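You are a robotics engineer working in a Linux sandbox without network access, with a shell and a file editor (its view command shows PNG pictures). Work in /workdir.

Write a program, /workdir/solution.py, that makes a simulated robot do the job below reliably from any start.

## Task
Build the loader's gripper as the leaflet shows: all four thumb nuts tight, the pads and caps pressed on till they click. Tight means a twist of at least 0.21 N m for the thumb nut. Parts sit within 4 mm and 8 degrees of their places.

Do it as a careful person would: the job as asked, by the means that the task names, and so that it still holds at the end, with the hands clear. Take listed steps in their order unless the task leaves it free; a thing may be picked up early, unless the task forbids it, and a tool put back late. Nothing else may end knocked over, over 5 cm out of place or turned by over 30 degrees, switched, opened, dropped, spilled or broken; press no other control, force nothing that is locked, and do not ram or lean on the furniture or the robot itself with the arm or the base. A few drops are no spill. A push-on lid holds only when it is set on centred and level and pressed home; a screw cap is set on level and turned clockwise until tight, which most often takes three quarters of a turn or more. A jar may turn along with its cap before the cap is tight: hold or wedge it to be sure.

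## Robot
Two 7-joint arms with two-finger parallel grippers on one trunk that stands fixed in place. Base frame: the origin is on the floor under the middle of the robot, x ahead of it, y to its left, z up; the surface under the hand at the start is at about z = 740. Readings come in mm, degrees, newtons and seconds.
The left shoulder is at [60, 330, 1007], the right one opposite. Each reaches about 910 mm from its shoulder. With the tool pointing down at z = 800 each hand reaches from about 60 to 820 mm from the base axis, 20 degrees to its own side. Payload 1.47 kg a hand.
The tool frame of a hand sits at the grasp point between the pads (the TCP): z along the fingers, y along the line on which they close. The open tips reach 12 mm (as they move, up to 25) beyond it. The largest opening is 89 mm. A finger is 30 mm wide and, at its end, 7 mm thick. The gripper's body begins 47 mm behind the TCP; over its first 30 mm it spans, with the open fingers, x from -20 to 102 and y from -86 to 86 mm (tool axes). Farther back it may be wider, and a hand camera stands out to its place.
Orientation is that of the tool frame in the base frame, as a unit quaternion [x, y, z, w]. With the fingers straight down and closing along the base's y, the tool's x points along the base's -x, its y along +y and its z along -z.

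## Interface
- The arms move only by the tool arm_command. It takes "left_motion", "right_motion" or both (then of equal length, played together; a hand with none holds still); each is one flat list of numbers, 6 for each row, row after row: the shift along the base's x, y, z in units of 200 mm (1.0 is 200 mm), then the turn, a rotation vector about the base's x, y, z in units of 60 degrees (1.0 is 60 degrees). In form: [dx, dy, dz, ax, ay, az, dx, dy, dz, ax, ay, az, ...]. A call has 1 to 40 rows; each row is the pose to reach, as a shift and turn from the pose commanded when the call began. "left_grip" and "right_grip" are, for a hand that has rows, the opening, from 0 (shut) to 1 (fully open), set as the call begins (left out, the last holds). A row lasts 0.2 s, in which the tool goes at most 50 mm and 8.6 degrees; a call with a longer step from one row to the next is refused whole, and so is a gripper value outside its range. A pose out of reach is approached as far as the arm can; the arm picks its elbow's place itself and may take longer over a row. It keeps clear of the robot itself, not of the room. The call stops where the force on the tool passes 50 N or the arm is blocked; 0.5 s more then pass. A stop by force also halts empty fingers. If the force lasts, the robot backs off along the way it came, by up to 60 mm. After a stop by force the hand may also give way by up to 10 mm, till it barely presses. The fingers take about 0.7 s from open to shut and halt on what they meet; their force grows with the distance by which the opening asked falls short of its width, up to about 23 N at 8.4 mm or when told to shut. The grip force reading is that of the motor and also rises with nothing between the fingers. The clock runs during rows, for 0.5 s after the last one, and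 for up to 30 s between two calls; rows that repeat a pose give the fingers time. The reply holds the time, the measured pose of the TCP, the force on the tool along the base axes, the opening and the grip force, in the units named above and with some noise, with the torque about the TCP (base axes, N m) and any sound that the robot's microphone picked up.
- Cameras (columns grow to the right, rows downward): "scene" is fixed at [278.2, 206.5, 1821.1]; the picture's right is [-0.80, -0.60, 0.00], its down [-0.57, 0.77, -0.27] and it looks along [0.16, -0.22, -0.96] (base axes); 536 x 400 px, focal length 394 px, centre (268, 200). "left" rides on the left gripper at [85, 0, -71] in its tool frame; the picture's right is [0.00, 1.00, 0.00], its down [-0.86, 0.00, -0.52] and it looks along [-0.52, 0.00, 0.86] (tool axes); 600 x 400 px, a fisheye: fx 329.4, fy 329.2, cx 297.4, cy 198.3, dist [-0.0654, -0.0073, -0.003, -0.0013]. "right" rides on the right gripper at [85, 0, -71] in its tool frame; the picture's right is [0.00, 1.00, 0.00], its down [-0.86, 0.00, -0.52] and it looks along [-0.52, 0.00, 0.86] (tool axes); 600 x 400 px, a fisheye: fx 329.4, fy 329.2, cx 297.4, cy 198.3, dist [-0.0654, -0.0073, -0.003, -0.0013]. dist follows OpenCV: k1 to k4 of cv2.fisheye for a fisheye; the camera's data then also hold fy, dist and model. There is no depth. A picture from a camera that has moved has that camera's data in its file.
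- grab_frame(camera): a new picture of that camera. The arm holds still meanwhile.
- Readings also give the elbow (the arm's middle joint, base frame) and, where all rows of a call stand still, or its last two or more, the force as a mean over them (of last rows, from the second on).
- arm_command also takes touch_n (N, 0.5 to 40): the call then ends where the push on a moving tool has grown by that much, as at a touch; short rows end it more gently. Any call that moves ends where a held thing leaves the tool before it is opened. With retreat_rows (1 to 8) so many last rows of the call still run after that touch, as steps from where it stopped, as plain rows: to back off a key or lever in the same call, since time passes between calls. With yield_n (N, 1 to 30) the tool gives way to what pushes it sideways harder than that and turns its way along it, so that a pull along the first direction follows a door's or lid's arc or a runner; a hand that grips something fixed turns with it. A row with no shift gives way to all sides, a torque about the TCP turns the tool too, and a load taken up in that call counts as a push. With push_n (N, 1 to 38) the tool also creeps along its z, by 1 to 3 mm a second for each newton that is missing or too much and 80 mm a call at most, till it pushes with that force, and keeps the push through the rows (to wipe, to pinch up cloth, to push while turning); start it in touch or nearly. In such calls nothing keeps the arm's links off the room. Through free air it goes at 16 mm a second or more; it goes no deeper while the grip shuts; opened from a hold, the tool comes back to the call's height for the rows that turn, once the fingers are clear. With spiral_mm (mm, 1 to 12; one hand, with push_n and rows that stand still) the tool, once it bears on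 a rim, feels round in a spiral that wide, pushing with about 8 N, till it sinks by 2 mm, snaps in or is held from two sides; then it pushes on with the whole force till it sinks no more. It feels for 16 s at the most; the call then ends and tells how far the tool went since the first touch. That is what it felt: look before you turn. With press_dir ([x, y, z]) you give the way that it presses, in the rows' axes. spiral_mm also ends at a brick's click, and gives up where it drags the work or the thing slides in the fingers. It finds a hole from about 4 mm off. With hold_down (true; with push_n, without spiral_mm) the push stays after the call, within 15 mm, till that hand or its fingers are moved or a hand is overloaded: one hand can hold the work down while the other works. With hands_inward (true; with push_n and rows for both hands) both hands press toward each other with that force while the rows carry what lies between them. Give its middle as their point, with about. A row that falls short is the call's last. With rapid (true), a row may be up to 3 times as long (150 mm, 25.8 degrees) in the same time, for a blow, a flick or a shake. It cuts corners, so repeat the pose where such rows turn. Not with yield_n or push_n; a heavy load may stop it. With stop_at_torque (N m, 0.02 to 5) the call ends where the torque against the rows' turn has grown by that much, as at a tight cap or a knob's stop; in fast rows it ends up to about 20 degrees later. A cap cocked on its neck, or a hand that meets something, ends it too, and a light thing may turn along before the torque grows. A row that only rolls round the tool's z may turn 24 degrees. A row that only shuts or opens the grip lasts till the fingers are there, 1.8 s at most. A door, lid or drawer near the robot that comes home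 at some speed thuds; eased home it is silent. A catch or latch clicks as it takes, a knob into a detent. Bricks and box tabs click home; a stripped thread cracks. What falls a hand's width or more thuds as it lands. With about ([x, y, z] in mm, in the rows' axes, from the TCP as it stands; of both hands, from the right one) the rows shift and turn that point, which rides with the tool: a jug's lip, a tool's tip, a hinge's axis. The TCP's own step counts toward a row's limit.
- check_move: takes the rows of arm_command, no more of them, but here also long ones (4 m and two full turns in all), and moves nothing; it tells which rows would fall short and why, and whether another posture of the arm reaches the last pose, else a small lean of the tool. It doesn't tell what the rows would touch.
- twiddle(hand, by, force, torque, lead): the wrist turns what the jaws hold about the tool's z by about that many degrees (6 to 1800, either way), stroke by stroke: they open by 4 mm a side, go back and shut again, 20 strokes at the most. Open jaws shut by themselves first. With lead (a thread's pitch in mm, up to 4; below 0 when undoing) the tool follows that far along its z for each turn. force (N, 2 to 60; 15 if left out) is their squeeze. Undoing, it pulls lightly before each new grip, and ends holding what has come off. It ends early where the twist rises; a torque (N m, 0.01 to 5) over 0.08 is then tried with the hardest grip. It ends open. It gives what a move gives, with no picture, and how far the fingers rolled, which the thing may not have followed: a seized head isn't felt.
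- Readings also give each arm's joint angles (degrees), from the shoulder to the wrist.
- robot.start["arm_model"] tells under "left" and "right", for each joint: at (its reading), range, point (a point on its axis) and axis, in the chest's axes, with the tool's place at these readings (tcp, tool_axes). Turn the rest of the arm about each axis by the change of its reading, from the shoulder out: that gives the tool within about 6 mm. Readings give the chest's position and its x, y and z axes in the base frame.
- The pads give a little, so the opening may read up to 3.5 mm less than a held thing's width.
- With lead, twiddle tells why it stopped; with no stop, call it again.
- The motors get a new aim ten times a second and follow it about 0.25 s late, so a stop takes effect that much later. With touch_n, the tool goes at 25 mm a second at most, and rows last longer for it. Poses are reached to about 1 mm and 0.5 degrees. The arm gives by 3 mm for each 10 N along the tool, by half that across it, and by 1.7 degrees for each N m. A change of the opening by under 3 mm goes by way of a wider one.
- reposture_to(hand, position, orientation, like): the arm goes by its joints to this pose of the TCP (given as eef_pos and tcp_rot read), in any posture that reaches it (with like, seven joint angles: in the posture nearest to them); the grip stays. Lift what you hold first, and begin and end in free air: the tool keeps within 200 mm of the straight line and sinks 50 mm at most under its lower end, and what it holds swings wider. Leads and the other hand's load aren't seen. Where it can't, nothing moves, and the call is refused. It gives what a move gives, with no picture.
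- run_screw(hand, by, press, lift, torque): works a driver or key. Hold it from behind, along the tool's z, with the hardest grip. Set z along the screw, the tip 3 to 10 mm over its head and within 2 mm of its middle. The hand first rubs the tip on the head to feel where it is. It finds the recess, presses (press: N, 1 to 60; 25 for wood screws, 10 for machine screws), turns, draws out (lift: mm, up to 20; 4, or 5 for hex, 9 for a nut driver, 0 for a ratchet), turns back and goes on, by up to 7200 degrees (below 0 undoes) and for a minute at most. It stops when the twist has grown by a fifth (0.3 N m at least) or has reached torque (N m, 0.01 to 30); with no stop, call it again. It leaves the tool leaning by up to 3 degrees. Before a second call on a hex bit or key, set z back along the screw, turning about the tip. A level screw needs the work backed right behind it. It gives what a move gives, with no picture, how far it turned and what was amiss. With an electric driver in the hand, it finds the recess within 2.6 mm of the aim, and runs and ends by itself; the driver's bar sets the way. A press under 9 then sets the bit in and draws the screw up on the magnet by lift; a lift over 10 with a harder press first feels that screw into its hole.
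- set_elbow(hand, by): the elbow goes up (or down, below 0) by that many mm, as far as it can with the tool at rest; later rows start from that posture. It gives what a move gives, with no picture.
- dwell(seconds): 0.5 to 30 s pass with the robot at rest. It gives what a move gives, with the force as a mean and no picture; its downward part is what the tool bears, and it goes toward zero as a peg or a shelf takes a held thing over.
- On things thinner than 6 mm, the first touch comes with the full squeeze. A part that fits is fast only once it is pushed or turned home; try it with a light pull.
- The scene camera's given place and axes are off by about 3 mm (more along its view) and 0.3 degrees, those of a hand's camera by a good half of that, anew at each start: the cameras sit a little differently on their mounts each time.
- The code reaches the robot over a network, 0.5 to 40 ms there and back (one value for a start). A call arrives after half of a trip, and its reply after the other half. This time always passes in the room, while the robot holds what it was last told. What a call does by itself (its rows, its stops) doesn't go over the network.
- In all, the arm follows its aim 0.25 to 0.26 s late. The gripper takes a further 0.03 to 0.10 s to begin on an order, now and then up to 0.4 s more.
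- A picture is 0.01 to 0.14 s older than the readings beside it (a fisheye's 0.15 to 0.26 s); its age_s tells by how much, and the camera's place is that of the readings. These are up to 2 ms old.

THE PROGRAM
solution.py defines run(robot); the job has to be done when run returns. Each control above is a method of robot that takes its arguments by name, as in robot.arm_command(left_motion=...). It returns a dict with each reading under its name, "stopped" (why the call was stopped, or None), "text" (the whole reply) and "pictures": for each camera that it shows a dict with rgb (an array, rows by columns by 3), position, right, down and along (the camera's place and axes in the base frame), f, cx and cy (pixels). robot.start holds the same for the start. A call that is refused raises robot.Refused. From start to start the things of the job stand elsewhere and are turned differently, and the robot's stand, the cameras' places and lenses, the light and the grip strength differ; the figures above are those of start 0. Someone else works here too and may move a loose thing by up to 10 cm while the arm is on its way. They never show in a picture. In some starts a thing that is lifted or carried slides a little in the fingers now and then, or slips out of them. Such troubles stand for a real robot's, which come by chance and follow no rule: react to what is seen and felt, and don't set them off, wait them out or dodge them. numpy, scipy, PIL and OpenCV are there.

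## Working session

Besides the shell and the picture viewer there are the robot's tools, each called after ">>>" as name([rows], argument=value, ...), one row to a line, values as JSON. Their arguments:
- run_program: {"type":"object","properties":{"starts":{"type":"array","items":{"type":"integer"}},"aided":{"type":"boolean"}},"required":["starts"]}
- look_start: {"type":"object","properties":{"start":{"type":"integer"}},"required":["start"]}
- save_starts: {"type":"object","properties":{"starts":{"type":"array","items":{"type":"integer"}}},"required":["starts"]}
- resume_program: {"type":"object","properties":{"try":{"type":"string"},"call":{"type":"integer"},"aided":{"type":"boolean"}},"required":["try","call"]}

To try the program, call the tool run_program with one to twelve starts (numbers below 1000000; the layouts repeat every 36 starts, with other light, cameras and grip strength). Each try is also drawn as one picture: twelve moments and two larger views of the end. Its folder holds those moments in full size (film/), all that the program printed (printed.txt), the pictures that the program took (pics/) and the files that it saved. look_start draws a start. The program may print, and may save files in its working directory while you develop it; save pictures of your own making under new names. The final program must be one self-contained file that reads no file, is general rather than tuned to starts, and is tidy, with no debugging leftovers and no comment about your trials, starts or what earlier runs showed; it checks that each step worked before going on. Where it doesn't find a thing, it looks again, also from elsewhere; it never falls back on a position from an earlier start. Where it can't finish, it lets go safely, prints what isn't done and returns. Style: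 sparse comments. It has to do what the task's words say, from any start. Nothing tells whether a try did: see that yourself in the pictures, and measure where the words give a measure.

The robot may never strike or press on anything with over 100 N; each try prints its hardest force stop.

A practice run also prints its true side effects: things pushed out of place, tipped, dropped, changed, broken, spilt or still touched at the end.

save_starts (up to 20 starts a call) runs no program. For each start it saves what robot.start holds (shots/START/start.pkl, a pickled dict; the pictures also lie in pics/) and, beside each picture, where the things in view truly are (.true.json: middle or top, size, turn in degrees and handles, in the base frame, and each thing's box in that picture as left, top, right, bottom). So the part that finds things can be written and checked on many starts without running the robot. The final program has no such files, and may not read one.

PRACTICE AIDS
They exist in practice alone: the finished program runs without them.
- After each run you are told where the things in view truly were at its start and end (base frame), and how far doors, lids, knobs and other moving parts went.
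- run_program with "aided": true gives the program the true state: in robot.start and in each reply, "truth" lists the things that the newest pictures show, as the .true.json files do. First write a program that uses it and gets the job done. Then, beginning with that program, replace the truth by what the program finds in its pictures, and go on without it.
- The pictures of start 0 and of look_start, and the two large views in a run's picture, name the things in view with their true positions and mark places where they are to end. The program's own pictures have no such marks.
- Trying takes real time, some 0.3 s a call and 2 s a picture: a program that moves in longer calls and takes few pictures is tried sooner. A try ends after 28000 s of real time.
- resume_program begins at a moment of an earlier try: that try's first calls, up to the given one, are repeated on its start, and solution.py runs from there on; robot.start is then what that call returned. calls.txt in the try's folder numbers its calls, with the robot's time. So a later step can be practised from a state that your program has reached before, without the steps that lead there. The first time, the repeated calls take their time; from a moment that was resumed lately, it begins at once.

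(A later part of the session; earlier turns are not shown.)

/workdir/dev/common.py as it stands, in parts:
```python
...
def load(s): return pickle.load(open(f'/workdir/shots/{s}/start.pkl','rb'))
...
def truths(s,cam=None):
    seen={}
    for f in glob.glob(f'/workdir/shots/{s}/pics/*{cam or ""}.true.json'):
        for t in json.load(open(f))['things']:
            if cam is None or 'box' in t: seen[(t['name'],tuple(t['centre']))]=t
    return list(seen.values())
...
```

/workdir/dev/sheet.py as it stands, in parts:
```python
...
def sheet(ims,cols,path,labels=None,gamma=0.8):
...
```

```bash
cd /workdir && cat src/a_head.py src/b_solid.py src/c_models.py
```

```text
import time

import cv2
import numpy as np
from scipy.spatial.transform import Rotation

TABLE = 740.0
UP = np.array([0.0, 0.0, 1.0])
DOWN = np.diag([-1.0, 1.0, -1.0])


# ---------------------------------------------------------------- poses

def turn(vector):
    return cv2.Rodrigues(np.radians(np.asarray(vector, float)))[0]


def turn_vector(R):
    return Rotation.from_matrix(R).as_rotvec(degrees=True)


def pose(p, R=np.eye(3)):
    T = np.eye(4)
    T[:3, :3], T[:3, 3] = R, p
    return T


def flat(x, y, z=0.0, yaw=0.0):
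    return pose([x, y, z], turn([0, 0, yaw]))


def inverse(T):
    return pose(-T[:3, :3].T @ T[:3, 3], T[:3, :3].T)


def apply(T, X):
    return np.asarray(X, float) @ T[:3, :3].T + T[:3, 3]


def shifted(T, by):
    return pose(T[:3, 3] + by, T[:3, :3])


def raised(T, by):
    return shifted(T, UP * by)


def unit(v):
    return v / (np.linalg.norm(v, axis=-1, keepdims=True) + 1e-12)


def heading(v):
    return float(np.degrees(np.arctan2(v[1], v[0])))


def wrap(angle, period=360.0):
    return (angle + period / 2) % period - period / 2


def tilt_of(T):
    return float(np.degrees(np.arccos(np.clip(T[2, 2], -1, 1))))


def apart(a, b):
    return float(np.hypot(a[0] - b[0], a[1] - b[1]))


# ---------------------------------------------------------------- shapes

def circle(x, y, r, n):
    a = np.arange(n) * 2 * np.pi / n
    return np.c_[x + r * np.cos(a), y + r * np.sin(a)]


class Solid:
    """A convex prism along z of its own frame, with the edges that a camera can see of it."""

    def __init__(self, outline, z0, z1, holes=(), disc=None, frame=np.eye(4), foot=True):
        self.outline, self.z0, self.z1 = np.array(outline, float), z0, z1
        self.holes, self.disc, self.frame = holes, disc, frame
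        side = np.roll(self.outline, -1, axis=0) - self.outline
        self.sides = unit(np.c_[side[:, 1], -side[:, 0]])
        self.normals = np.vstack([np.c_[self.sides, np.zeros(len(side))], UP, -UP])
        self.offsets = np.r_[(self.sides * self.outline).sum(1), z1, -z0]
        corners = [np.c_[self.outline, np.full(len(side), z)] for z in (z0, z1)]
        self.corners = apply(frame, np.vstack(corners))
        rims = [self.ring(*h) for h in holes]
        if disc:
            rim = self.ring(*disc)
        else:
            rim = np.vstack([self.line(a, d) for a, d in zip(self.outline, side)])
        loops = [(r, z) for r in rims for z in (z0, z1)] + [(rim, z1)] + [(rim, z0)] * foot
        self.points = np.vstack([np.c_[r[:, :2], np.full(len(r), z)] for r, z in loops])
        self.tangents = np.vstack([np.c_[r[:, 2:], np.zeros(len(r))] for r, z in loops])

    @staticmethod
    def ring(x, y, r):
        c = circle(0, 0, 1, int(12 + 2.01 * r))
        return np.c_[c * r + [x, y], -c[:, 1], c[:, 0]]

    @staticmethod
    def line(a, d):
        length = np.linalg.norm(d)
        n = int(1.37 + length / (2.5 + length / 80))
        return np.c_[a + np.outer((np.arange(n) + 0.5) / n, d), np.tile(d / length, (n, 1))]

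    def edges(self, eye):
        eye = apply(inverse(self.frame), eye)
        if self.disc:
            x, y, r = self.disc
            half = np.arccos(min(1.0, r / max(apart(eye, (x, y)), 1e-6)))
            a = np.arctan2(eye[1] - y, eye[0] - x) + np.array([half, -half])
            grazing = np.c_[x + r * np.cos(a), y + r * np.sin(a)]
        else:
            front = ((eye[:2] - self.outline) * self.sides).sum(1) > 0
            grazing = self.outline[front != np.roll(front, 1)]
        n = int(1.37 + (self.z1 - self.z0) / 2.5)
        z = self.z0 + (np.arange(n) + 0.5) / n * (self.z1 - self.z0)
        walls = np.c_[np.repeat(grazing, n, axis=0), np.tile(z, len(grazing))]
        tangents = np.vstack([self.tangents, np.tile(UP, (len(walls), 1))])
        return apply(self.frame, np.vstack([self.points, walls])), tangents @ self.frame[:3, :3].T

    def hides(self, X, eye, grow):
        back = inverse(self.frame)
        X, eye = apply(back, X), apply(back, eye)
        room = self.offsets + grow - X @ self.normals.T
        rate = (eye - X) @ self.normals.T + 1e-9
        t = room / rate
        enter = np.where(rate < 0, t, 0).max(1)
        return np.maximum(enter, 0) < np.where(rate > 0, t, 1).min(1)

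    def distance(self, X):
        return (apply(inverse(self.frame), X) @ self.normals.T - self.offsets).max(-1)


def rod(x, y, r, z0, z1, bore=0.0, **more):
    return Solid(circle(x, y, r, 16), z0, z1, [(x, y, bore)] if bore else [], (x, y, r), **more)


def block(x0, x1, y0, y1, z0, z1, cut=0.0, **more):
    if cut:
        outline = [(x0 + cut, y0), (x1 - cut, y0), (x1, y0 + cut), (x1, y1 - cut),
                   (x1 - cut, y1), (x0 + cut, y1), (x0, y1 - cut), (x0, y0 + cut)]
    else:
        outline = [(x0, y0), (x1, y0), (x1, y1), (x0, y1)]
    return Solid(outline, z0, z1, **more)


def along_x(z):
    return pose([0, 0, z], turn([0, 90, 0]))


# ---------------------------------------------------------------- the kit (mm, each in its own frame, foot at z = 0)

SIDES = (1, -1)
PLATE = 32.0
STUD_X, STUD_Y, STUD_TOP = -135.0, 40.0, 54.0
POST_Y, POST_TOP = 36.0, 93.0
DOWEL_X, DOWEL_Y, DOWEL_TOP = 74.0, 12.0, 39.0
LINK = 44.4

FIXTURE = [
    block(-195, 185, -70, 70, 0, 7),
    block(-179, 87, -55, 55, 22, PLATE),
    block(140, 162, -39.5, 39.5, 7, 40.5),
    rod(0, 0, 33, -192, -180, frame=along_x(43)),
    *(rod(0, s * POST_Y, 4, PLATE, POST_TOP) for s in SIDES),
    *(rod(STUD_X, s * STUD_Y, 4, PLATE, STUD_TOP) for s in SIDES),
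    *(rod(DOWEL_X, s * DOWEL_Y, 2.8, PLATE, DOWEL_TOP) for s in SIDES),
]

SHAPES = {
    "slide rail": [block(-45, 45, -9, 9, 0, 10, 3, holes=[(s * DOWEL_Y, 0, 3.6) for s in SIDES])],
    "air cylinder": [
        block(-33.6, 33.6, -17.2, 17.2, 0, 32),
        block(-13, 13, -52, 52, 0, 12, 5, holes=[(0, s * STUD_Y, 4.6) for s in SIDES]),
        rod(0, 0, 5, 34, 58, frame=along_x(16)),
        block(58, 75.6, -21.8, 21.8, 6, 22.3),
        *(rod(s * 22, 0, 3.9, 32, 41.2) for s in SIDES),
        *(rod(67, s * 13, 4, 22, 37.5) for s in SIDES),
    ],
    "thumb nut": [rod(0, 0, 7.5, 0, 23), rod(0, 0, 14.1, 23, 35.6)],
    "flanged bush": [rod(0, 0, 11, 0, 10), rod(0, 0, 7, 10, 22, 4.6)],
    "finger lever": [
        Solid([(-43, -6), (-37, -12), (20, -12), (156.5, -8.8), (162, -3.3), (162, 3.3), (156.5, 8.8),
               (20, 12), (-37, 12), (-43, 6)], 0, 12, [(0, 0, 7.6)]),
        rod(-32, 0, 4, 12, 29.4),
        rod(150, 0, 4, 12, 23.5),
    ],
    "toggle link": [block(-31.1, 31.1, -9, 9, 0, 12, 5, holes=[(s * LINK / 2, 0, 4.6) for s in SIDES])],
    "spacer sleeve": [rod(0, 0, 9.9, 0, 18, 4.6)],
    "cover plate": [block(-28, 28, -52, 52, 0, 10, 8, holes=[(14, s * POST_Y, 4.6) for s in SIDES])],
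    "port cap": [rod(0, 0, 7.9, 0, 16.7), rod(0, 0, 6.5, 16.7, 25.7)],
    "jaw pad": [rod(0, 0, 11.9, 0, 22)],
}


def tip_reach(opening):
    return float(np.sqrt(55.0 ** 2 - ((opening - 18) / 2) ** 2)) - 29.7


def hand_solids(opening):
    tip, half = tip_reach(opening), opening / 2
    solids = [block(-20, 20, -half - 42, half + 42, -77, -47), block(-42, 42, -52, 52, -200, -77)]
    for depth0, depth1, wide, thick in ((0, 19, 15, 7.5), (19, 37, 15, 12), (37, 50, 17, 22), (50, 75, 19, 36)):
        for y0, y1 in ((half, half + thick), (-half - thick, -half)):
            solids.append(block(-wide, wide, y0, y1, tip - depth1, tip - depth0))
    return solids


CAMERA_BODY = block(20, 104, -24, 24, -130, -48)
CAMERA = pose([85.2, 0, -71.2], np.array([[0, -0.8553, -0.5181], [1, 0, 0], [0, -0.5181, 0.8553]]))
```

```bash
cd /workdir && cat src/d_view.py src/e_find.py
```

```text
# ---------------------------------------------------------------- cameras and edge fitting

class View:
    """One picture; `fix` corrects the camera's given place and axes (3 mm, 3 degrees)."""

    def __init__(self, picture, fix, covers=()):
        self.rgb = np.asarray(picture["rgb"])
        u, _, vt = np.linalg.svd(np.array([picture["right"], picture["down"], picture["along"]], float).T)
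        self.given = pose(picture["position"], u @ vt)
        self.focal = np.array([picture["f"], picture.get("fy", picture["f"])], float)
        self.centre = np.array([picture["cx"], picture["cy"]], float)
        self.dist = np.asarray(picture.get("dist", ()), float).ravel()
        self.fisheye = picture.get("model") == "fisheye"
        self.covers = list(covers)
        self.tone = cv2.GaussianBlur(np.sqrt(self.rgb.astype(np.float32) + 8), (0, 0), 0.7)
        self.correct(fix)

    def correct(self, fix):
        self.frame = self.given @ pose(fix[:3], turn(fix[3:]))
        self.eye = self.frame[:3, 3]

    def stretch(self, angle):
        a, k = angle * angle, self.dist
        return 1 + a * (k[0] + a * (k[1] + a * (k[2] + a * k[3])))

    def project(self, X):
        c = (np.asarray(X, float) - self.eye) @ self.frame[:3, :3]
        r = np.hypot(c[..., 0], c[..., 1]) + 1e-9
        if self.fisheye:
            angle = np.minimum(np.arctan2(r, c[..., 2]), 1.3)
            scale = angle * self.stretch(angle) / r
        else:
            scale = 1 / np.maximum(c[..., 2], 1.0)
        return self.centre + self.focal * c[..., :2] * scale[..., None]

    def ray(self, uv):
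        m = (np.asarray(uv, float) - self.centre) / self.focal
        r = np.linalg.norm(m, axis=-1, keepdims=True) + 1e-9
        if not self.fisheye:
            return unit(np.concatenate([m, np.ones_like(r)], -1)) @ self.frame[:3, :3].T
        angle = r
        for _ in range(8):
            angle = r / self.stretch(angle)
        return np.concatenate([m / r * np.sin(angle), np.cos(angle)], -1) @ self.frame[:3, :3].T

    def on_plane(self, uv, z):
        ray = self.ray(uv)
        return self.eye + ray * ((z - self.eye[2]) / np.minimum(ray[..., 2], -1e-3))[..., None]

    def inside(self, uv, margin=4):
        h, w = self.rgb.shape[:2]
        ok = (uv > margin).all(-1) & (uv < np.array([w, h]) - 1 - margin).all(-1)
        if self.fisheye:
            ok &= np.linalg.norm(uv - self.centre, axis=-1) < 0.93 * self.focal[0]
        return ok

    def sample(self, image, uv):
        uv = uv.astype(np.float32)
        return cv2.remap(image, uv[..., 0], uv[..., 1], cv2.INTER_LINEAR, borderMode=cv2.BORDER_REPLICATE)

    def hidden(self, X, things, grow):
        out = np.zeros(len(X), bool)
        for solids, T in things:
            back = inverse(T)
            local, eye = apply(back, X), apply(back, self.eye)
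            for solid in solids:
                out |= solid.hides(local, eye, grow)
        return out

    def edges(self, solids, T, others=()):
        """Points and tangents, in the thing's frame, of its edges that this picture shows."""
        eye = apply(inverse(T), self.eye)
        points, tangents = (np.vstack(a) for a in zip(*(s.edges(eye) for s in solids)))
        X = apply(T, points)
        ok = self.inside(self.project(X)) & ~self.hidden(X, [(solids, T)], -0.3)
        ok[ok] = ~(self.hidden(X[ok], others, -0.3) | self.hidden(X[ok], self.covers, 1.0))
        return points[ok], tangents[ok]

    def across(self, X, tangents):
        uv = self.project(X)
        t = unit(self.project(X + 0.1 * tangents) - uv)
        return uv, t, np.stack([-t[..., 1], t[..., 0]], -1)

    def search(self, X, tangents, reach):
        """The nearest clear step in the picture across each edge point, and how clear it is."""
        uv, t, n = self.across(X, tangents)
        s = np.arange(-reach - 1.5, reach + 1.51, 0.5)
        line = uv[:, None] + s[None, :, None] * n[:, None]
        profile = sum(self.sample(self.tone, line + k * t[:, None]) for k in (-1.2, 0, 1.2)) / 3
        step = np.linalg.norm(profile[:, 3:] - profile[:, :-3], axis=2) / 1.5
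        s = (s[3:] + s[:-3]) / 2
        peak = (step[:, 1:-1] >= step[:, :-2]) & (step[:, 1:-1] >= step[:, 2:])
        merit = peak * np.sqrt(step[:, 1:-1]) * np.exp(-0.5 * (s[1:-1] / (0.7 * reach)) ** 2)
        i, rows = merit.argmax(1) + 1, np.arange(len(uv))
        a, b, c = step[rows, i - 1], step[rows, i], step[rows, i + 1]
        offset = s[i] + 0.25 * np.clip((c - a) / np.maximum(2 * b - a - c, 1e-6), -2, 2)
        return uv + offset[:, None] * n, n, np.clip((b - 0.08) / 0.35, 0, 1) * (merit.max(1) > 0)


def solve(residuals, weights, x, prior, scale, start=None):
    """Robust Gauss-Newton; `prior` is each parameter's spread about `start`."""
    start = np.zeros(len(x)) if start is None else start
    r = residuals(x)
    J = np.stack([(residuals(x + 1e-3 * e) - r) / 1e-3 for e in np.eye(len(x))], 1)
    step = np.zeros(len(x))
    for _ in range(5):
        w = weights / (1 + ((r + J @ step) / scale) ** 2) ** 1.5
        H = J.T @ (J * w[:, None]) + np.diag(prior ** -2.0)
        step = -np.linalg.solve(H, J.T @ (w * r) + (x - start) / prior ** 2)
    return x + step, r + J @ step, H


def moved(T, x, pivot):
    """T shifted by x[:3] and turned by x[3:] about a point, all in the base frame."""
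    R = turn(x[3:6])
    return pose(pivot + R @ (T[:3, 3] - pivot) + x[:3], R @ T[:3, :3])


def middle(solids):
    corners = np.vstack([s.corners for s in solids])
    return (corners.min(0) + corners.max(0)) / 2


def fit(views, solids, T, spread, others=(), reaches=(5, 3, 2, 1.5), axes=np.eye(3), pivot=None):
    """The pose that lays the thing's edges on the pictures, and the share of them that is found.

    `spread` tells how far it may lie from T: three shifts along `axes` and three turns about them.
    """
    pivot = apply(T, middle(solids)) if pivot is None else pivot
    spread = np.array(spread, float)
    free = spread > 0
    basis = np.kron(np.eye(2), axes)[:, free]
    x, support = np.zeros(free.sum()), 0.0
    for reach in reaches:
        now, seen = moved(T, basis @ x, pivot), []
        for view in views:
            P, t = view.edges(solids, now, others)
            if len(P) > 3:
                seen.append((view, P, *view.search(apply(now, P), t @ now[:3, :3].T, reach)))
        if not seen:
            return T, 0.0

        def residuals(y):
            M = moved(T, basis @ y, pivot)
            return np.concatenate([((v.project(apply(M, P)) - q) * n).sum(1) for v, P, q, n, _ in seen])

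        weights = np.concatenate([s[-1] for s in seen])
        x, r, _ = solve(residuals, weights, x, spread[free], reach / 3)
        support = float(np.sum(np.sqrt(weights) * (np.abs(r) < 0.9)) / max(len(r), 20))
    return moved(T, basis @ x, pivot), support


ON_TABLE = (20, 20, 0, 0, 0, 20)


# ---------------------------------------------------------------- finding things by colour and outline

def log_colours(view):
    c = np.log(cv2.GaussianBlur(view.rgb.astype(np.float32), (0, 0), 0.8) + 3)
    return np.dstack([c[..., 0] - c[..., 1], c[..., 2] - c[..., 1], c.mean(2)])


def table_colour(view):
    grid = np.mgrid[380:760:10, -450:450:10].reshape(2, -1).T
    uv = view.project(np.c_[grid, np.full(len(grid), TABLE)])
    c = view.sample(log_colours(view), uv[view.inside(uv)][None])[0]
    first = np.median(c[c[:, 1] <= np.percentile(c[:, 1], 40)], axis=0)
    return np.median(c[np.abs(c[:, :2] - first[:2]).max(1) < 0.05], axis=0)


def colour_masks(c):
    """Which pixels have each kind's colour; `c` is log red, blue and brightness against the table's."""
    red, blue, light = c[..., 0], c[..., 1], c[..., 2]
    hue, strength = np.degrees(np.arctan2(blue, red)), np.hypot(red, blue)
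    grey = (0.9 * blue - 0.43 * red > 0.065) & (strength < 0.33) & (red < 0.1)
    yellow = (hue > -105) & (hue < -62) & (strength > 0.17)
    return {
        "table": (0.9 * blue - 0.43 * red <= 0.065) & (strength < 0.12),
        "fixture": grey,
        "leaflet": (grey | (strength > 0.3)) & (light > -0.9),
        "slide rail": grey & (light > -0.6),
        "air cylinder": grey | (light < -1.2),
        "finger lever": grey & (light > -1.1),
        "thumb nut": (grey & (light < -0.33)) | ((light < -1.1) & (strength < 0.33)),
        "flanged bush": yellow,
        "spacer sleeve": yellow,
        "toggle link": (hue > -62) & (hue < -22) & (strength > 0.22),
        "jaw pad": (np.abs(hue) < 22) & (strength > 0.3),
        "cover plate": (np.abs(hue) > 152) & (strength > 0.33),
        "port cap": (hue > 105) & (hue < 150) & (strength > 0.36),
    }


def grown(mask, by):
    size = 2 * int(round(by)) + 1
    return cv2.dilate(mask.astype(np.uint8), cv2.getStructuringElement(cv2.MORPH_ELLIPSE, (size, size))) > 0


class Plan:
    """A picture laid onto the table's plane, where each thing shows as its shadow from the camera."""

    def __init__(self, view, table, low, high, step):
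        self.view, self.low, self.step = view, np.array(low, float), step
        x, y = np.meshgrid(np.arange(low[0], high[0], step), np.arange(low[1], high[1], step))
        uv = view.project(np.dstack([x, y, np.full(x.shape, TABLE)]))
        self.shape = x.shape
        self.seen = view.inside(uv) & ~grown(self.shadow(view.covers), 3 / step)
        colours = view.sample(log_colours(view), uv) - table
        bare = self.seen & (np.abs(colours[..., :2]).max(2) < 0.05)
        if bare.mean() > 0.05:
            colours -= np.median(colours[bare], axis=0)
        self.colours = colours
        self.masks = {k: m & self.seen for k, m in colour_masks(colours).items()}
        bare = cv2.erode(self.masks["table"].astype(np.uint8), np.ones((5, 5), np.uint8))
        count, labels, stats, _ = cv2.connectedComponentsWithStats(bare)
        wide = [i for i in range(1, count) if stats[i, 4] * step ** 2 > 1500]
        self.top = np.zeros(self.shape, np.uint8)
        if wide:
            cv2.fillConvexPoly(self.top, cv2.convexHull(cv2.findNonZero(np.isin(labels, wide).astype(np.uint8))), 1)
        self.top = self.top > 0

    def cast(self, X):
        eye = self.view.eye
        scale = (eye[2] - TABLE) / np.maximum(eye[2] - X[..., 2:], 8.0)
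        return (eye[:2] + (X[..., :2] - eye[:2]) * scale - self.low) / self.step

    def shadow(self, things, corner=(0, 0), shape=None):
        mask = np.zeros(shape or self.shape, np.uint8)
        for solids, T in things:
            for solid in solids:
                outline = (self.cast(apply(T, solid.corners)) - corner) * 8
                cv2.fillConvexPoly(mask, cv2.convexHull(outline.astype(np.int32)), 1, shift=3)
        return mask > 0

    def under(self, cell, T, solids):
        """T shifted so that the shadow of the thing's middle falls on this cell."""
        eye, mid = self.view.eye, apply(T, middle(solids))
        xy = eye[:2] + (self.low + cell * self.step - eye[:2]) * (eye[2] - mid[2]) / (eye[2] - TABLE)
        return shifted(T, np.r_[xy - mid[:2], 0])

    def slide(self, solids, T, inner, outer, play):
        """The best shift of the thing's shadow within `play` cells: its score and the pose."""
        cells = self.cast(apply(T, np.vstack([s.corners for s in solids])))
        rim = int(np.ceil(7 / self.step))
        a, b = np.floor(cells.min(0)).astype(int) - rim, np.ceil(cells.max(0)).astype(int) + rim + 1
        body = self.shadow([(solids, T)], a, tuple(b - a)[::-1])
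        ring = grown(body, rim) & ~grown(body, 1)
        size, centre = tuple(int(v) for v in b - a + 2 * play), tuple((a + b - 1) / 2)
        score = sum(cv2.matchTemplate(cv2.getRectSubPix(field, size, centre), np.float32(m / m.sum()), cv2.TM_CCORR)
                    for field, m in ((inner, body), (outer, ring)))
        _, best, _, at = cv2.minMaxLoc(score)
        return best - 1, self.under(self.cast(apply(T, middle(solids))) + at - play, T, solids)

    def find(self, kind, solids, rests, yaws, known=(), anywhere=False):
        """Poses at which the picture shows such a thing, best first, each with a score up to 1."""
        taken = grown(self.shadow(known), 1)
        own = self.masks[kind] & ~taken
        unknown = taken | ~self.seen | (~self.top & ~own)
        around = ~own if anywhere else self.masks["table"]
        inner = np.float32(np.pad((own + 0.35 * (taken | ~self.seen))[1:-1, 1:-1], 1))
        outer = np.float32(np.maximum(around, 0.75 * unknown))
        left = cv2.morphologyEx(np.uint8(own & (self.top | anywhere)), cv2.MORPH_OPEN, np.ones((2, 2), np.uint8))
        size = max(np.prod(np.sort(np.ptp(s.corners, axis=0))[:2]) for s in solids) / self.step ** 2
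        size = max(size, 0.5 * max(cv2.contourArea(np.float32(s.outline)) for s in solids) / self.step ** 2)
        found = []
        count, labels, stats, centres = cv2.connectedComponentsWithStats(left)
        for i in range(1, count):
            if not 0.4 * size < stats[i, 4] < 60 * size:
                continue
            blob = labels == i
            if kind in ("flanged bush", "spacer sleeve"):
                red, blue = self.colours[blob].mean(0)[:2]
                if (red > -0.195 * blue) != (kind == "flanged bush"):
                    continue
            for _ in range(3):
                cells = cv2.findNonZero(np.uint8(blob))[:, 0]
                centre, play = (cells.min(0) + cells.max(0)) / 2, np.ptp(cells, axis=0) // 2 + 2
                tries = [(R, yaw) for R, steps in zip(rests, yaws) for yaw in steps]
                _, T = max((self.slide(solids, self.under(centre, flat(0, 0, TABLE, yaw) @ R, solids), inner, outer, play)
                            for R, yaw in tries), key=lambda hit: hit[0])
                score, T = self.slide(solids, T, inner, outer, np.array([4, 4]))
                if score < 0.35:
                    break
                found.append((score, T))
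                blob &= ~grown(self.shadow([(solids, T)]), 3 / self.step)
                if blob.sum() < 0.6 * size:
                    break
        return sorted(found, key=lambda hit: -hit[0])
```

```bash
cd /workdir && cat src/f_hand.py dev/devlog.py dev/common.py dev/sheet.py
```

```text
# ---------------------------------------------------------------- arms

class Trouble(Exception):
    """A step didn't work out; it may be tried afresh."""


class Dropped(Trouble):
    pass


class Hand:
    def __init__(self, robot, readings, name):
        self.robot, self.readings, self.name = robot, readings, name
        self.side = 1 if name == "left" else -1
        model, chest = robot.start["arm_model"][name], np.array(robot.start["chest position"])
        self.at, self.limits = np.array(model["at"]), np.array(model["range"])
        self.points, self.axes = np.array(model["point"]) + chest, unit(np.array(model["axis"]))
        self.rest = pose(np.array(model["tcp"]) + chest, self.tool()[:3, :3])
        self.shoulder = self.points[0]
        self.span = np.linalg.norm(np.diff(self.points[[1, 3, 5]], axis=0), axis=1).sum()
        wrist = apply(inverse(self.rest), self.points[5])
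        self.wrist_back, self.wrist_aside = -wrist[2], np.hypot(*wrist[:2])
        self.fix = np.zeros(6)
        self.load = self.hold = None

    def read(self, what):
        return self.readings[f"{self.name}_{what}"]

    def tool(self):
        return pose(self.read("eef_pos"), Rotation.from_quat(self.read("tcp_rot")).as_matrix())

    def opening(self):
        return float(self.read("gripper_width"))

    def forward(self, q):
        R, t, points, axes = np.eye(3), np.zeros(3), [], []
        for point, axis, angle in zip(self.points, self.axes, q - self.at):
            points.append(R @ point + t)
            axes.append(R @ axis)
            Q = turn(axis * angle)
            t, R = t + R @ (point - Q @ point), R @ Q
        return pose(t, R) @ self.rest, np.array(points), np.array(axes)

    def outward(self, p):
        return unit((p[:3] - self.shoulder) * [1, 1, 0])

    def slack(self, T):
        """How much longer the arm is than this pose needs."""
        z = T[:3, 2]
        neck = T[:3, 3] - self.wrist_back * z
        out = self.outward(neck)
        return self.span - np.linalg.norm(neck - self.wrist_aside * unit(out - (out @ z) * z) - self.shoulder)

    def joints(self, T):
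        """The posture with the elbow straight up that gives this pose, or None."""
        if self.slack(T) < -3:
            return None
        swing = -self.side * heading(T[:3, 3] - self.shoulder)
        q = np.array([swing, 15, 0, 100, 0, 55, wrap(swing + self.side * heading(-T[:3, 0]) - 180)])
        free = [0, 1, 3, 4, 5, 6]
        for _ in range(40):
            M, points, axes = self.forward(q)
            error = np.r_[T[:3, 3] - M[:3, 3], 300 * cv2.Rodrigues(T[:3, :3] @ M[:3, :3].T)[0].ravel()]
            if np.linalg.norm(error) < 0.1:
                q[6] = wrap(q[6])
                return q if ((q > self.limits[:, 0] + 3) & (q < self.limits[:, 1] - 3)).all() else None
            J = np.hstack([np.cross(axes, M[:3, 3] - points), 300 * axes]).T[:, free]
            q[free] += np.clip(np.degrees(np.linalg.solve(J.T @ J + 25 * np.eye(6), J.T @ error)), -20, 20)
        return None

    def leaned(self, T, slack=4.0, pivot=None):
        """T, with the tool leaning outward no more than the arm's reach demands."""
        pivot = T[:3, 3] if pivot is None else pivot
        axis = np.cross(self.outward(T[:3, 3]), UP)
        for angle in np.arange(0, 50, 0.5):
            M = moved(T, np.r_[0, 0, 0, axis * angle], pivot)
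            if self.slack(M) >= slack:
                break
        return M

    def call(self, control, **arguments):
        t0 = time.time()  #DEV
        try:
            reply = getattr(self.robot, control)(**arguments)
        except self.robot.Refused as refusal:
            raise Trouble(f"{control} was refused: {refusal}") from None
        self.readings.update(reply)
        log_call(self, control, arguments, reply)  #DEV
        if self.load and self.opening() < 4:
            raise Dropped(f"the {self.load.kind} slipped out")
        return reply

    def rows(self, rows, opening=None, **options):
        if opening is not None:
            options[f"{self.name}_grip"] = float(np.clip(opening / 89, 0, 1))
        options[f"{self.name}_motion"] = (np.array(rows) / [200, 200, 200, 60, 60, 60]).ravel().tolist()
        return self.call("arm_command", **options)

    def by(self, shift, spin=(0, 0, 0), step=30.0, **options):
        """A straight move from the commanded pose; it ends early at a stop."""
        whole = np.r_[shift, spin].astype(float)
        n = int(np.ceil(max(np.linalg.norm(shift) / step, np.linalg.norm(spin) / 8, 1)))
        for done in range(0, n, 40):
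            reply = self.rows(np.outer(np.arange(1, min(n - done, 40) + 1) / n, whole), **options)
            if reply["stopped"]:
                break
        return reply

    def miss(self, T):
        now = self.tool()
        return T[:3, 3] - now[:3, 3], turn_vector(T[:3, :3] @ now[:3, :3].T)

    def line(self, T, **options):
        return self.by(*self.miss(T), **options)

    def settle(self, T, within=0.3):
        for _ in range(4):
            shift, spin = self.miss(T)
            if np.linalg.norm(shift) < within and np.linalg.norm(spin) < within:
                break
            self.by(shift, spin)

    def grip(self, opening):
        return self.rows(np.zeros((1, 6)), opening)

    def swing(self, T, q):
        reply = self.call("reposture_to", hand=self.name, position=T[:3, 3].tolist(),
                          orientation=Rotation.from_matrix(T[:3, :3]).as_quat().tolist(), like=q.tolist())
        if reply["stopped"]:
            raise Trouble(f"the {self.name} arm was stopped on its way")

    def view_of(self, picture):
        view = View(picture, self.fix)
        view.hand, view.tool = self, view.given @ inverse(CAMERA)
        view.covers = [(hand_solids(self.opening()), view.tool)]
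        return view

    def look(self):
        time.sleep(0.5)
        view = self.view_of(self.robot.grab_frame(camera=self.name)["pictures"][self.name])
        log_view(view)  #DEV
        return view


def skin(solids, spacing=5.0):
    """Points along all edges and over the end faces of these solids."""
    points = []
    for solid in solids:
        n = len(solid.outline)
        for ring in (solid.corners[:n], solid.corners[n:]):
            lines = list(zip(ring, np.roll(ring, 1, axis=0)))
            if n == 4:
                lines += [(ring[0] + f * (ring[3] - ring[0]), ring[1] + f * (ring[2] - ring[1])) for f in (0.25, 0.5, 0.75)]
            points += [np.linspace(a, b, int(np.linalg.norm(b - a) / spacing) + 2) for a, b in lines]
        points += [np.linspace(a, b, int(np.linalg.norm(b - a) / spacing / 2) + 2)
                   for a, b in zip(solid.corners[:n], solid.corners[n:])]
    return np.vstack(points)


def hand_skin(opening):
    return skin(hand_solids(opening) + [CAMERA_BODY])


def gap(X, things, enough=25.0):
    """The least distance from these points to these things, as far as it is under `enough`."""
    low, high, least = X.min(0) - enough, X.max(0) + enough, enough
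    for solids, T in things:
        corners = apply(T, np.vstack([s.corners for s in solids]))
        a, b = corners.min(0), corners.max(0)
        if (a < high).all() and (b > low).all():
            near = apply(inverse(T), X[((X > a - enough) & (X < b + enough)).all(1)])
            if len(near):
                least = min(least, *(s.distance(near).min() for s in solids))
    return least


import pickle, os
LOG = open('log.txt', 'w')
VIEWS = []
NCALL = [0]
def note(*a):
    print(*[np.round(x, 2).tolist() if isinstance(x, np.ndarray) else (round(x, 2) if isinstance(x, float) else x) for x in a], file=LOG, flush=True)
def log_call(hand, control, arguments, reply):
    NCALL[0] += 1
    h = hand.name
    a = {k: (np.round(np.array(v[-6:]) * [200, 200, 200, 60, 60, 60], 1).tolist(), len(v) // 6) if k.endswith('motion') else (round(v, 2) if isinstance(v, float) else v) for k, v in arguments.items() if k not in ('like', 'orientation', 'position', 'hand')}
    extra = {k: v for k, v in reply.items() if not (k.startswith(('left_', 'right_', 'chest')) or k in ('t', 'text', 'pictures', 'stopped', 'truth') or 'joints allow' in k)}
    note(f'  #{NCALL[0]} t={reply.get("t")}', h[0], control[:4], a, '->', reply.get(h + '_eef_pos'), 'F', reply.get(h + '_contact_force'), 'M', reply.get(h + '_torque'), 'w', reply.get(h + '_gripper_width'), 'j3/7', [reply[h + '_joint angles'][i] for i in (2, 6)] if h + '_joint angles' in reply else '', (reply.get('stopped') or '').split(';')[0], extra or '')
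def log_view(view):
    NCALL[0] += 1
    view.n = NCALL[0]
    note(f'  #{NCALL[0]} look', view.hand.name if hasattr(view, 'hand') else 'scene')
def show(view, things, tag):
    s = 2
    im = cv2.resize((255 * (view.rgb / 255.) ** .8).astype(np.uint8), None, fx=s, fy=s, interpolation=cv2.INTER_CUBIC)
    for k, (solids, T) in enumerate(things):
        P, t = view.edges(solids, T, [x for j, x in enumerate(things) if j != k])
        for p in (view.project(apply(T, P)) + .5) * s - .5: cv2.circle(im, (int(p[0] * 16), int(p[1] * 16)), 9, (0, 255, 0) if k == 0 else (255, 0, 255), -1, cv2.LINE_AA, 4)
    cv2.imwrite(f'dbg_{getattr(view, "n", 0):03d}_{tag.replace(" ", "_")}.jpg', im[:, :, ::-1])
import pickle,sys,json,glob,os
for _f in sorted(glob.glob('/workdir/src/[a-e]*_*.py')): exec(compile(open(_f).read(),_f,'exec'))
from sheet import sheet
def load(s): return pickle.load(open(f'/workdir/shots/{s}/start.pkl','rb'))
def loadpic(path):
    p=json.load(open(path[:-4]+'.json')); p['rgb']=cv2.imread(path)[:,:,::-1].copy(); return p
def truthpose(t):
    c=t['centre']; n=t['name']; T=flat(c[0],c[1],TABLE,t['yaw'])
    if n=='slide rail': T=T@flat(0,0,0,90)
    if n=='air cylinder': T=T@flat(-21,0)
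    if n=='finger lever': T=T@flat(-59.5,0)
    return T
def truths(s,cam=None):
    seen={}
    for f in glob.glob(f'/workdir/shots/{s}/pics/*{cam or ""}.true.json'):
        for t in json.load(open(f))['things']:
            if cam is None or 'box' in t: seen[(t['name'],tuple(t['centre']))]=t
    return list(seen.values())
def draw(v,things,s=2,box=None,col=(0,255,0)):
    im=cv2.resize(v.rgb,None,fx=s,fy=s,interpolation=cv2.INTER_CUBIC); A=[]
    for solids,T in things:
        P,t=v.edges(solids,T); uv=v.project(apply(T,P)); A.append(uv)
        for p in (uv+0.5)*s-0.5: cv2.circle(im,(int(p[0]*16),int(p[1]*16)),10,col,-1,cv2.LINE_AA,4)
    if box:
        uv=np.vstack(A); a=np.maximum(((uv.min(0)-box)*s).astype(int),0); b=((uv.max(0)+box)*s).astype(int); im=im[a[1]:b[1],a[0]:b[0]]
    return im
import numpy as np, cv2
def sheet(ims,cols,path,labels=None,gamma=0.8):
    ims=[np.ascontiguousarray((255*(i/255.)**gamma).astype(np.uint8)) for i in ims]
    H=max(i.shape[0] for i in ims);W=max(i.shape[1] for i in ims)
    ims=[cv2.copyMakeBorder(i,0,H-i.shape[0],0,W-i.shape[1],0) for i in ims]
    if labels:
        for i,l in zip(ims,labels): cv2.putText(i,str(l),(4,14),0,0.5,(255,255,0),1,cv2.LINE_AA)
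    while len(ims)%cols: ims.append(ims[0]*0)
    cv2.imwrite(path,np.vstack([np.hstack(ims[r:r+cols]) for r in range(0,len(ims),cols)])[:,:,::-1])
```

```bash
cd /workdir && cat dev/t.py; ls v pics start0/pics shots/0 shots/0/pics runs/007_start0 | head -120; python3 - <<'E'
import pickle,numpy as np
s=pickle.load(open('shots/0/start.pkl','rb'))
for k,v in s.items():
    if k not in('pictures','text'): print(k,v)
print({k:(v if k!='rgb' else v.shape) for k,v in s['pictures']['left'].items()})
E
```

```text
from common import *
A=[]
for s in range(20):
    d=load(s)
    for h in ('left','right'):
        T=pose(d[h+'_eef_pos'],Rotation.from_quat(d[h+'_tcp_rot']).as_matrix()); M=inverse(T)@View(d['pictures'][h],np.zeros(6)).given
        A.append(np.r_[M[:3,3],turn_vector(CAMERA[:3,:3].T@M[:3,:3])])
A=np.array(A); print(A[::2].mean(0).round(2),A[1::2].mean(0).round(2),A.std(0).round(2))
# leaflet
ims=[]
for s in (0,2,5,8,14,18):
    d=load(s); v=View(d['pictures']['scene'],np.zeros(6))
    x,y=np.meshgrid(np.arange(-100,1200,3.),np.arange(-1000,1000,3.))
    im=v.sample(v.rgb,v.project(np.dstack([x,y,x*0+740]))).transpose(1,0,2)[::-1,::-1].copy()
    for X in range(0,1200,200):
        for Y in range(-800,1000,200): cv2.circle(im,(int((1000-Y)/3),int((1200-X)/3)),2,(255,0,0) if X and Y else (0,255,0),-1)
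    ims.append(im)
sheet(ims,2,'../v/a.png',(0,2,5,8,14,18))
pics:

runs/007_start0:
calls.txt
film
film.png
log.pkl
pics
printed.txt
solution.py

shots/0:
pics
start.pkl

shots/0/pics:
000_left.json
000_left.png
000_left.true.json
000_right.json
000_right.png
000_right.true.json
000_scene.json
000_scene.png
000_scene.true.json

start0/pics:
000_left.json
000_left.png
000_right.json
000_right.png
000_scene.json
000_scene.png

v:
a.png
b.png
left.png
right.png
sheet.png
stopped None
t 0.0
left_eef_pos [386.5, 63.3, 1081.6]
left_tcp_rot [0.0, 1.0, -0.001, 0.001]
left_contact_force [-0.3, -0.6, -0.2]
left_torque [-0.02, -0.02, 0.0]
left_gripper_width 88.8
left_grasp_force 0.0
left_joint angles [37.2, -11.2, 1.8, 110.1, 0.4, 81.0, -141.1]
left_elbow [56.8, 330.1, 1305.5]
right_eef_pos [397.2, -237.5, 1074.3]
right_tcp_rot [0.0, 1.0, 0.0, 0.0]
right_contact_force [0.7, -0.2, -0.1]
right_torque [-0.02, -0.01, -0.02]
right_gripper_width 88.4
right_grasp_force 0.0
right_joint angles [76.5, -39.0, -43.0, 122.0, -25.4, 88.7, -138.9]
right_elbow [60.4, -487.6, 1259.8]
chest position [0.0, -0.0, 1007.1]
chest axes [[1.0, -0.0002, 0.0], [0.0002, 1.0, 0.0], [0.0, 0.0, 1.0]]
arm_model {'left': {'at': [37.24, -11.18, 1.77, 110.07, 0.39, 80.99, -141.11], 'range': [[-175.0, 175.0], [-116.0, 118.0], [-175.0, 175.0], [-3.0, 181.0], [-175.0, 175.0], [-95.0, 178.0], [-175.0, 175.0]], 'point': [[60.0, 330.0, 0.0], [60.0, 330.0, 0.0], [14.8, 364.4, 287.4], [54.8, 331.9, 297.6], [327.1, 111.4, 321.2], [327.1, 111.4, 321.2], [386.3, 63.5, 224.4]], 'axis': [[0.0, 0.0, -1.0], [0.6052, 0.7961, 0.0], [0.1543, -0.1173, -0.981], [0.629, 0.7774, 0.006], [-0.7686, 0.6207, 0.1547], [0.6282, 0.7781, -0.0008], [-0.001, 0.0018, 1.0]], 'slides': [False, False, False, False, False, False, False], 'tcp': [386.5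, 63.2, 74.6], 'tool_axes': [[-1.0, 0.0005, -0.001], [0.0005, 1.0, -0.0018], [0.001, -0.0018, -1.0]]}, 'right': {'at': [76.46, -38.96, -43.04, 122.03, -25.43, 88.68, -138.9], 'range': [[-175.0, 175.0], [-116.0, 118.0], [-175.0, 175.0], [-3.0, 181.0], [-175.0, 175.0], [-95.0, 178.0], [-175.0, 175.0]], 'point': [[60.0, -330.0, 0.0], [60.0, -330.0, 0.0], [16.9, -509.1, 227.8], [58.7, -488.5, 252.0], [339.8, -287.4, 314.1], [339.8, -287.4, 314.1], [397.1, -237.5, 217.1]], 'axis': [[0.0, 0.0, 1.0], [-0.9722, 0.2342, 0.0], [-0.1472, -0.6112, 0.7776], [-0.5862, 0.6871, 0.4291], [0.7535, 0.6571, -0.0229], [-0.6573, 0.7537, -0.0002], [0.0002, 0.0, -1.0]], 'slides': [False, False, False, False, False, False, False], 'tcp': [397.2, -237.5, 67.3], 'tool_axes': [[-1.0, 0.0001, -0.0002], [0.0001, 1.0, 0.0], [0.0002, 0.0, -1.0]]}}
{'position': array([ 301.3,   63.7, 1152.6]), 'right': array([ 9.0e-04,  1.0e+00, -1.3e-03]), 'down': array([0.8552, 0.    , 0.5184]), 'along': array([ 0.5184, -0.0016, -0.8552]), 'f': 329.4, 'cx': 297.4, 'cy': 198.3, 'fy': 329.2, 'dist': array([-0.0654, -0.0073, -0.003 , -0.0013]), 'model': 'fisheye', 'age_s': 0.196, 'rgb': (400, 600, 3)}
```

View /workdir/start0/pics/000_scene.png

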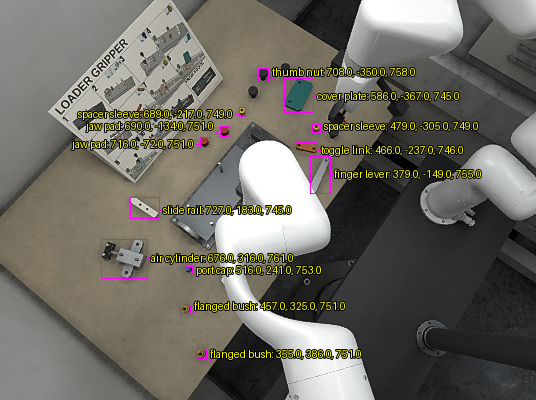

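```bash
cd /workdir/dev && cat > t.py <<'E'
from common import *
ims=[]
for s in (0,14,19):
    d=load(s)
    for c in ('left','right','scene'): ims.append(d['pictures'][c]['rgb'])
sheet(ims,3,'../v/a.png')
for t in truths(14): print(t['name'],t['centre'],t.get('size'),t.get('yaw'))
print(json.load(open('/workdir/shots/0/pics/000_left.true.json')).keys())
E
python3 t.py
```

```text
air cylinder [661.0, 392.0, 761.0] [110.0, 104.0, 42.0] -109.0
slide rail [445.0, -122.0, 745.0] [18.0, 90.0, 10.0] 5.0
flanged bush [468.0, 34.0, 751.0] [22.0, 22.0, 22.0] 32.0
finger lever [645.0, 226.0, 755.0] [205.0, 24.0, 30.0] 175.0
toggle link [508.0, -342.0, 746.0] [62.0, 18.0, 12.0] -110.0
spacer sleeve [780.0, -218.0, 749.0] [20.0, 20.0, 18.0] -94.0
flanged bush [796.0, 211.0, 751.0] [22.0, 22.0, 22.0] 148.0
finger lever [485.0, -149.0, 755.0] [205.0, 24.0, 30.0] -90.0
toggle link [616.0, -432.0, 746.0] [62.0, 18.0, 12.0] -177.0
spacer sleeve [599.0, -491.0, 749.0] [20.0, 20.0, 18.0] -23.0
cover plate [801.0, -31.0, 745.0] [56.0, 104.0, 10.0] -177.0
jaw pad [469.0, -448.0, 751.0] [24.0, 24.0, 22.0] 38.0
port cap [568.0, -92.0, 753.0] [16.0, 16.0, 26.0] -123.0
jaw pad [765.0, -287.0, 751.0] [24.0, 24.0, 22.0] 85.0
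port cap [555.0, 389.0, 753.0] [16.0, 16.0, 26.0] -18.0
thumb nut [684.0, -333.0, 758.0] [28.0, 28.0, 36.0] 85.0
dict_keys(['time_s', 'things'])
```

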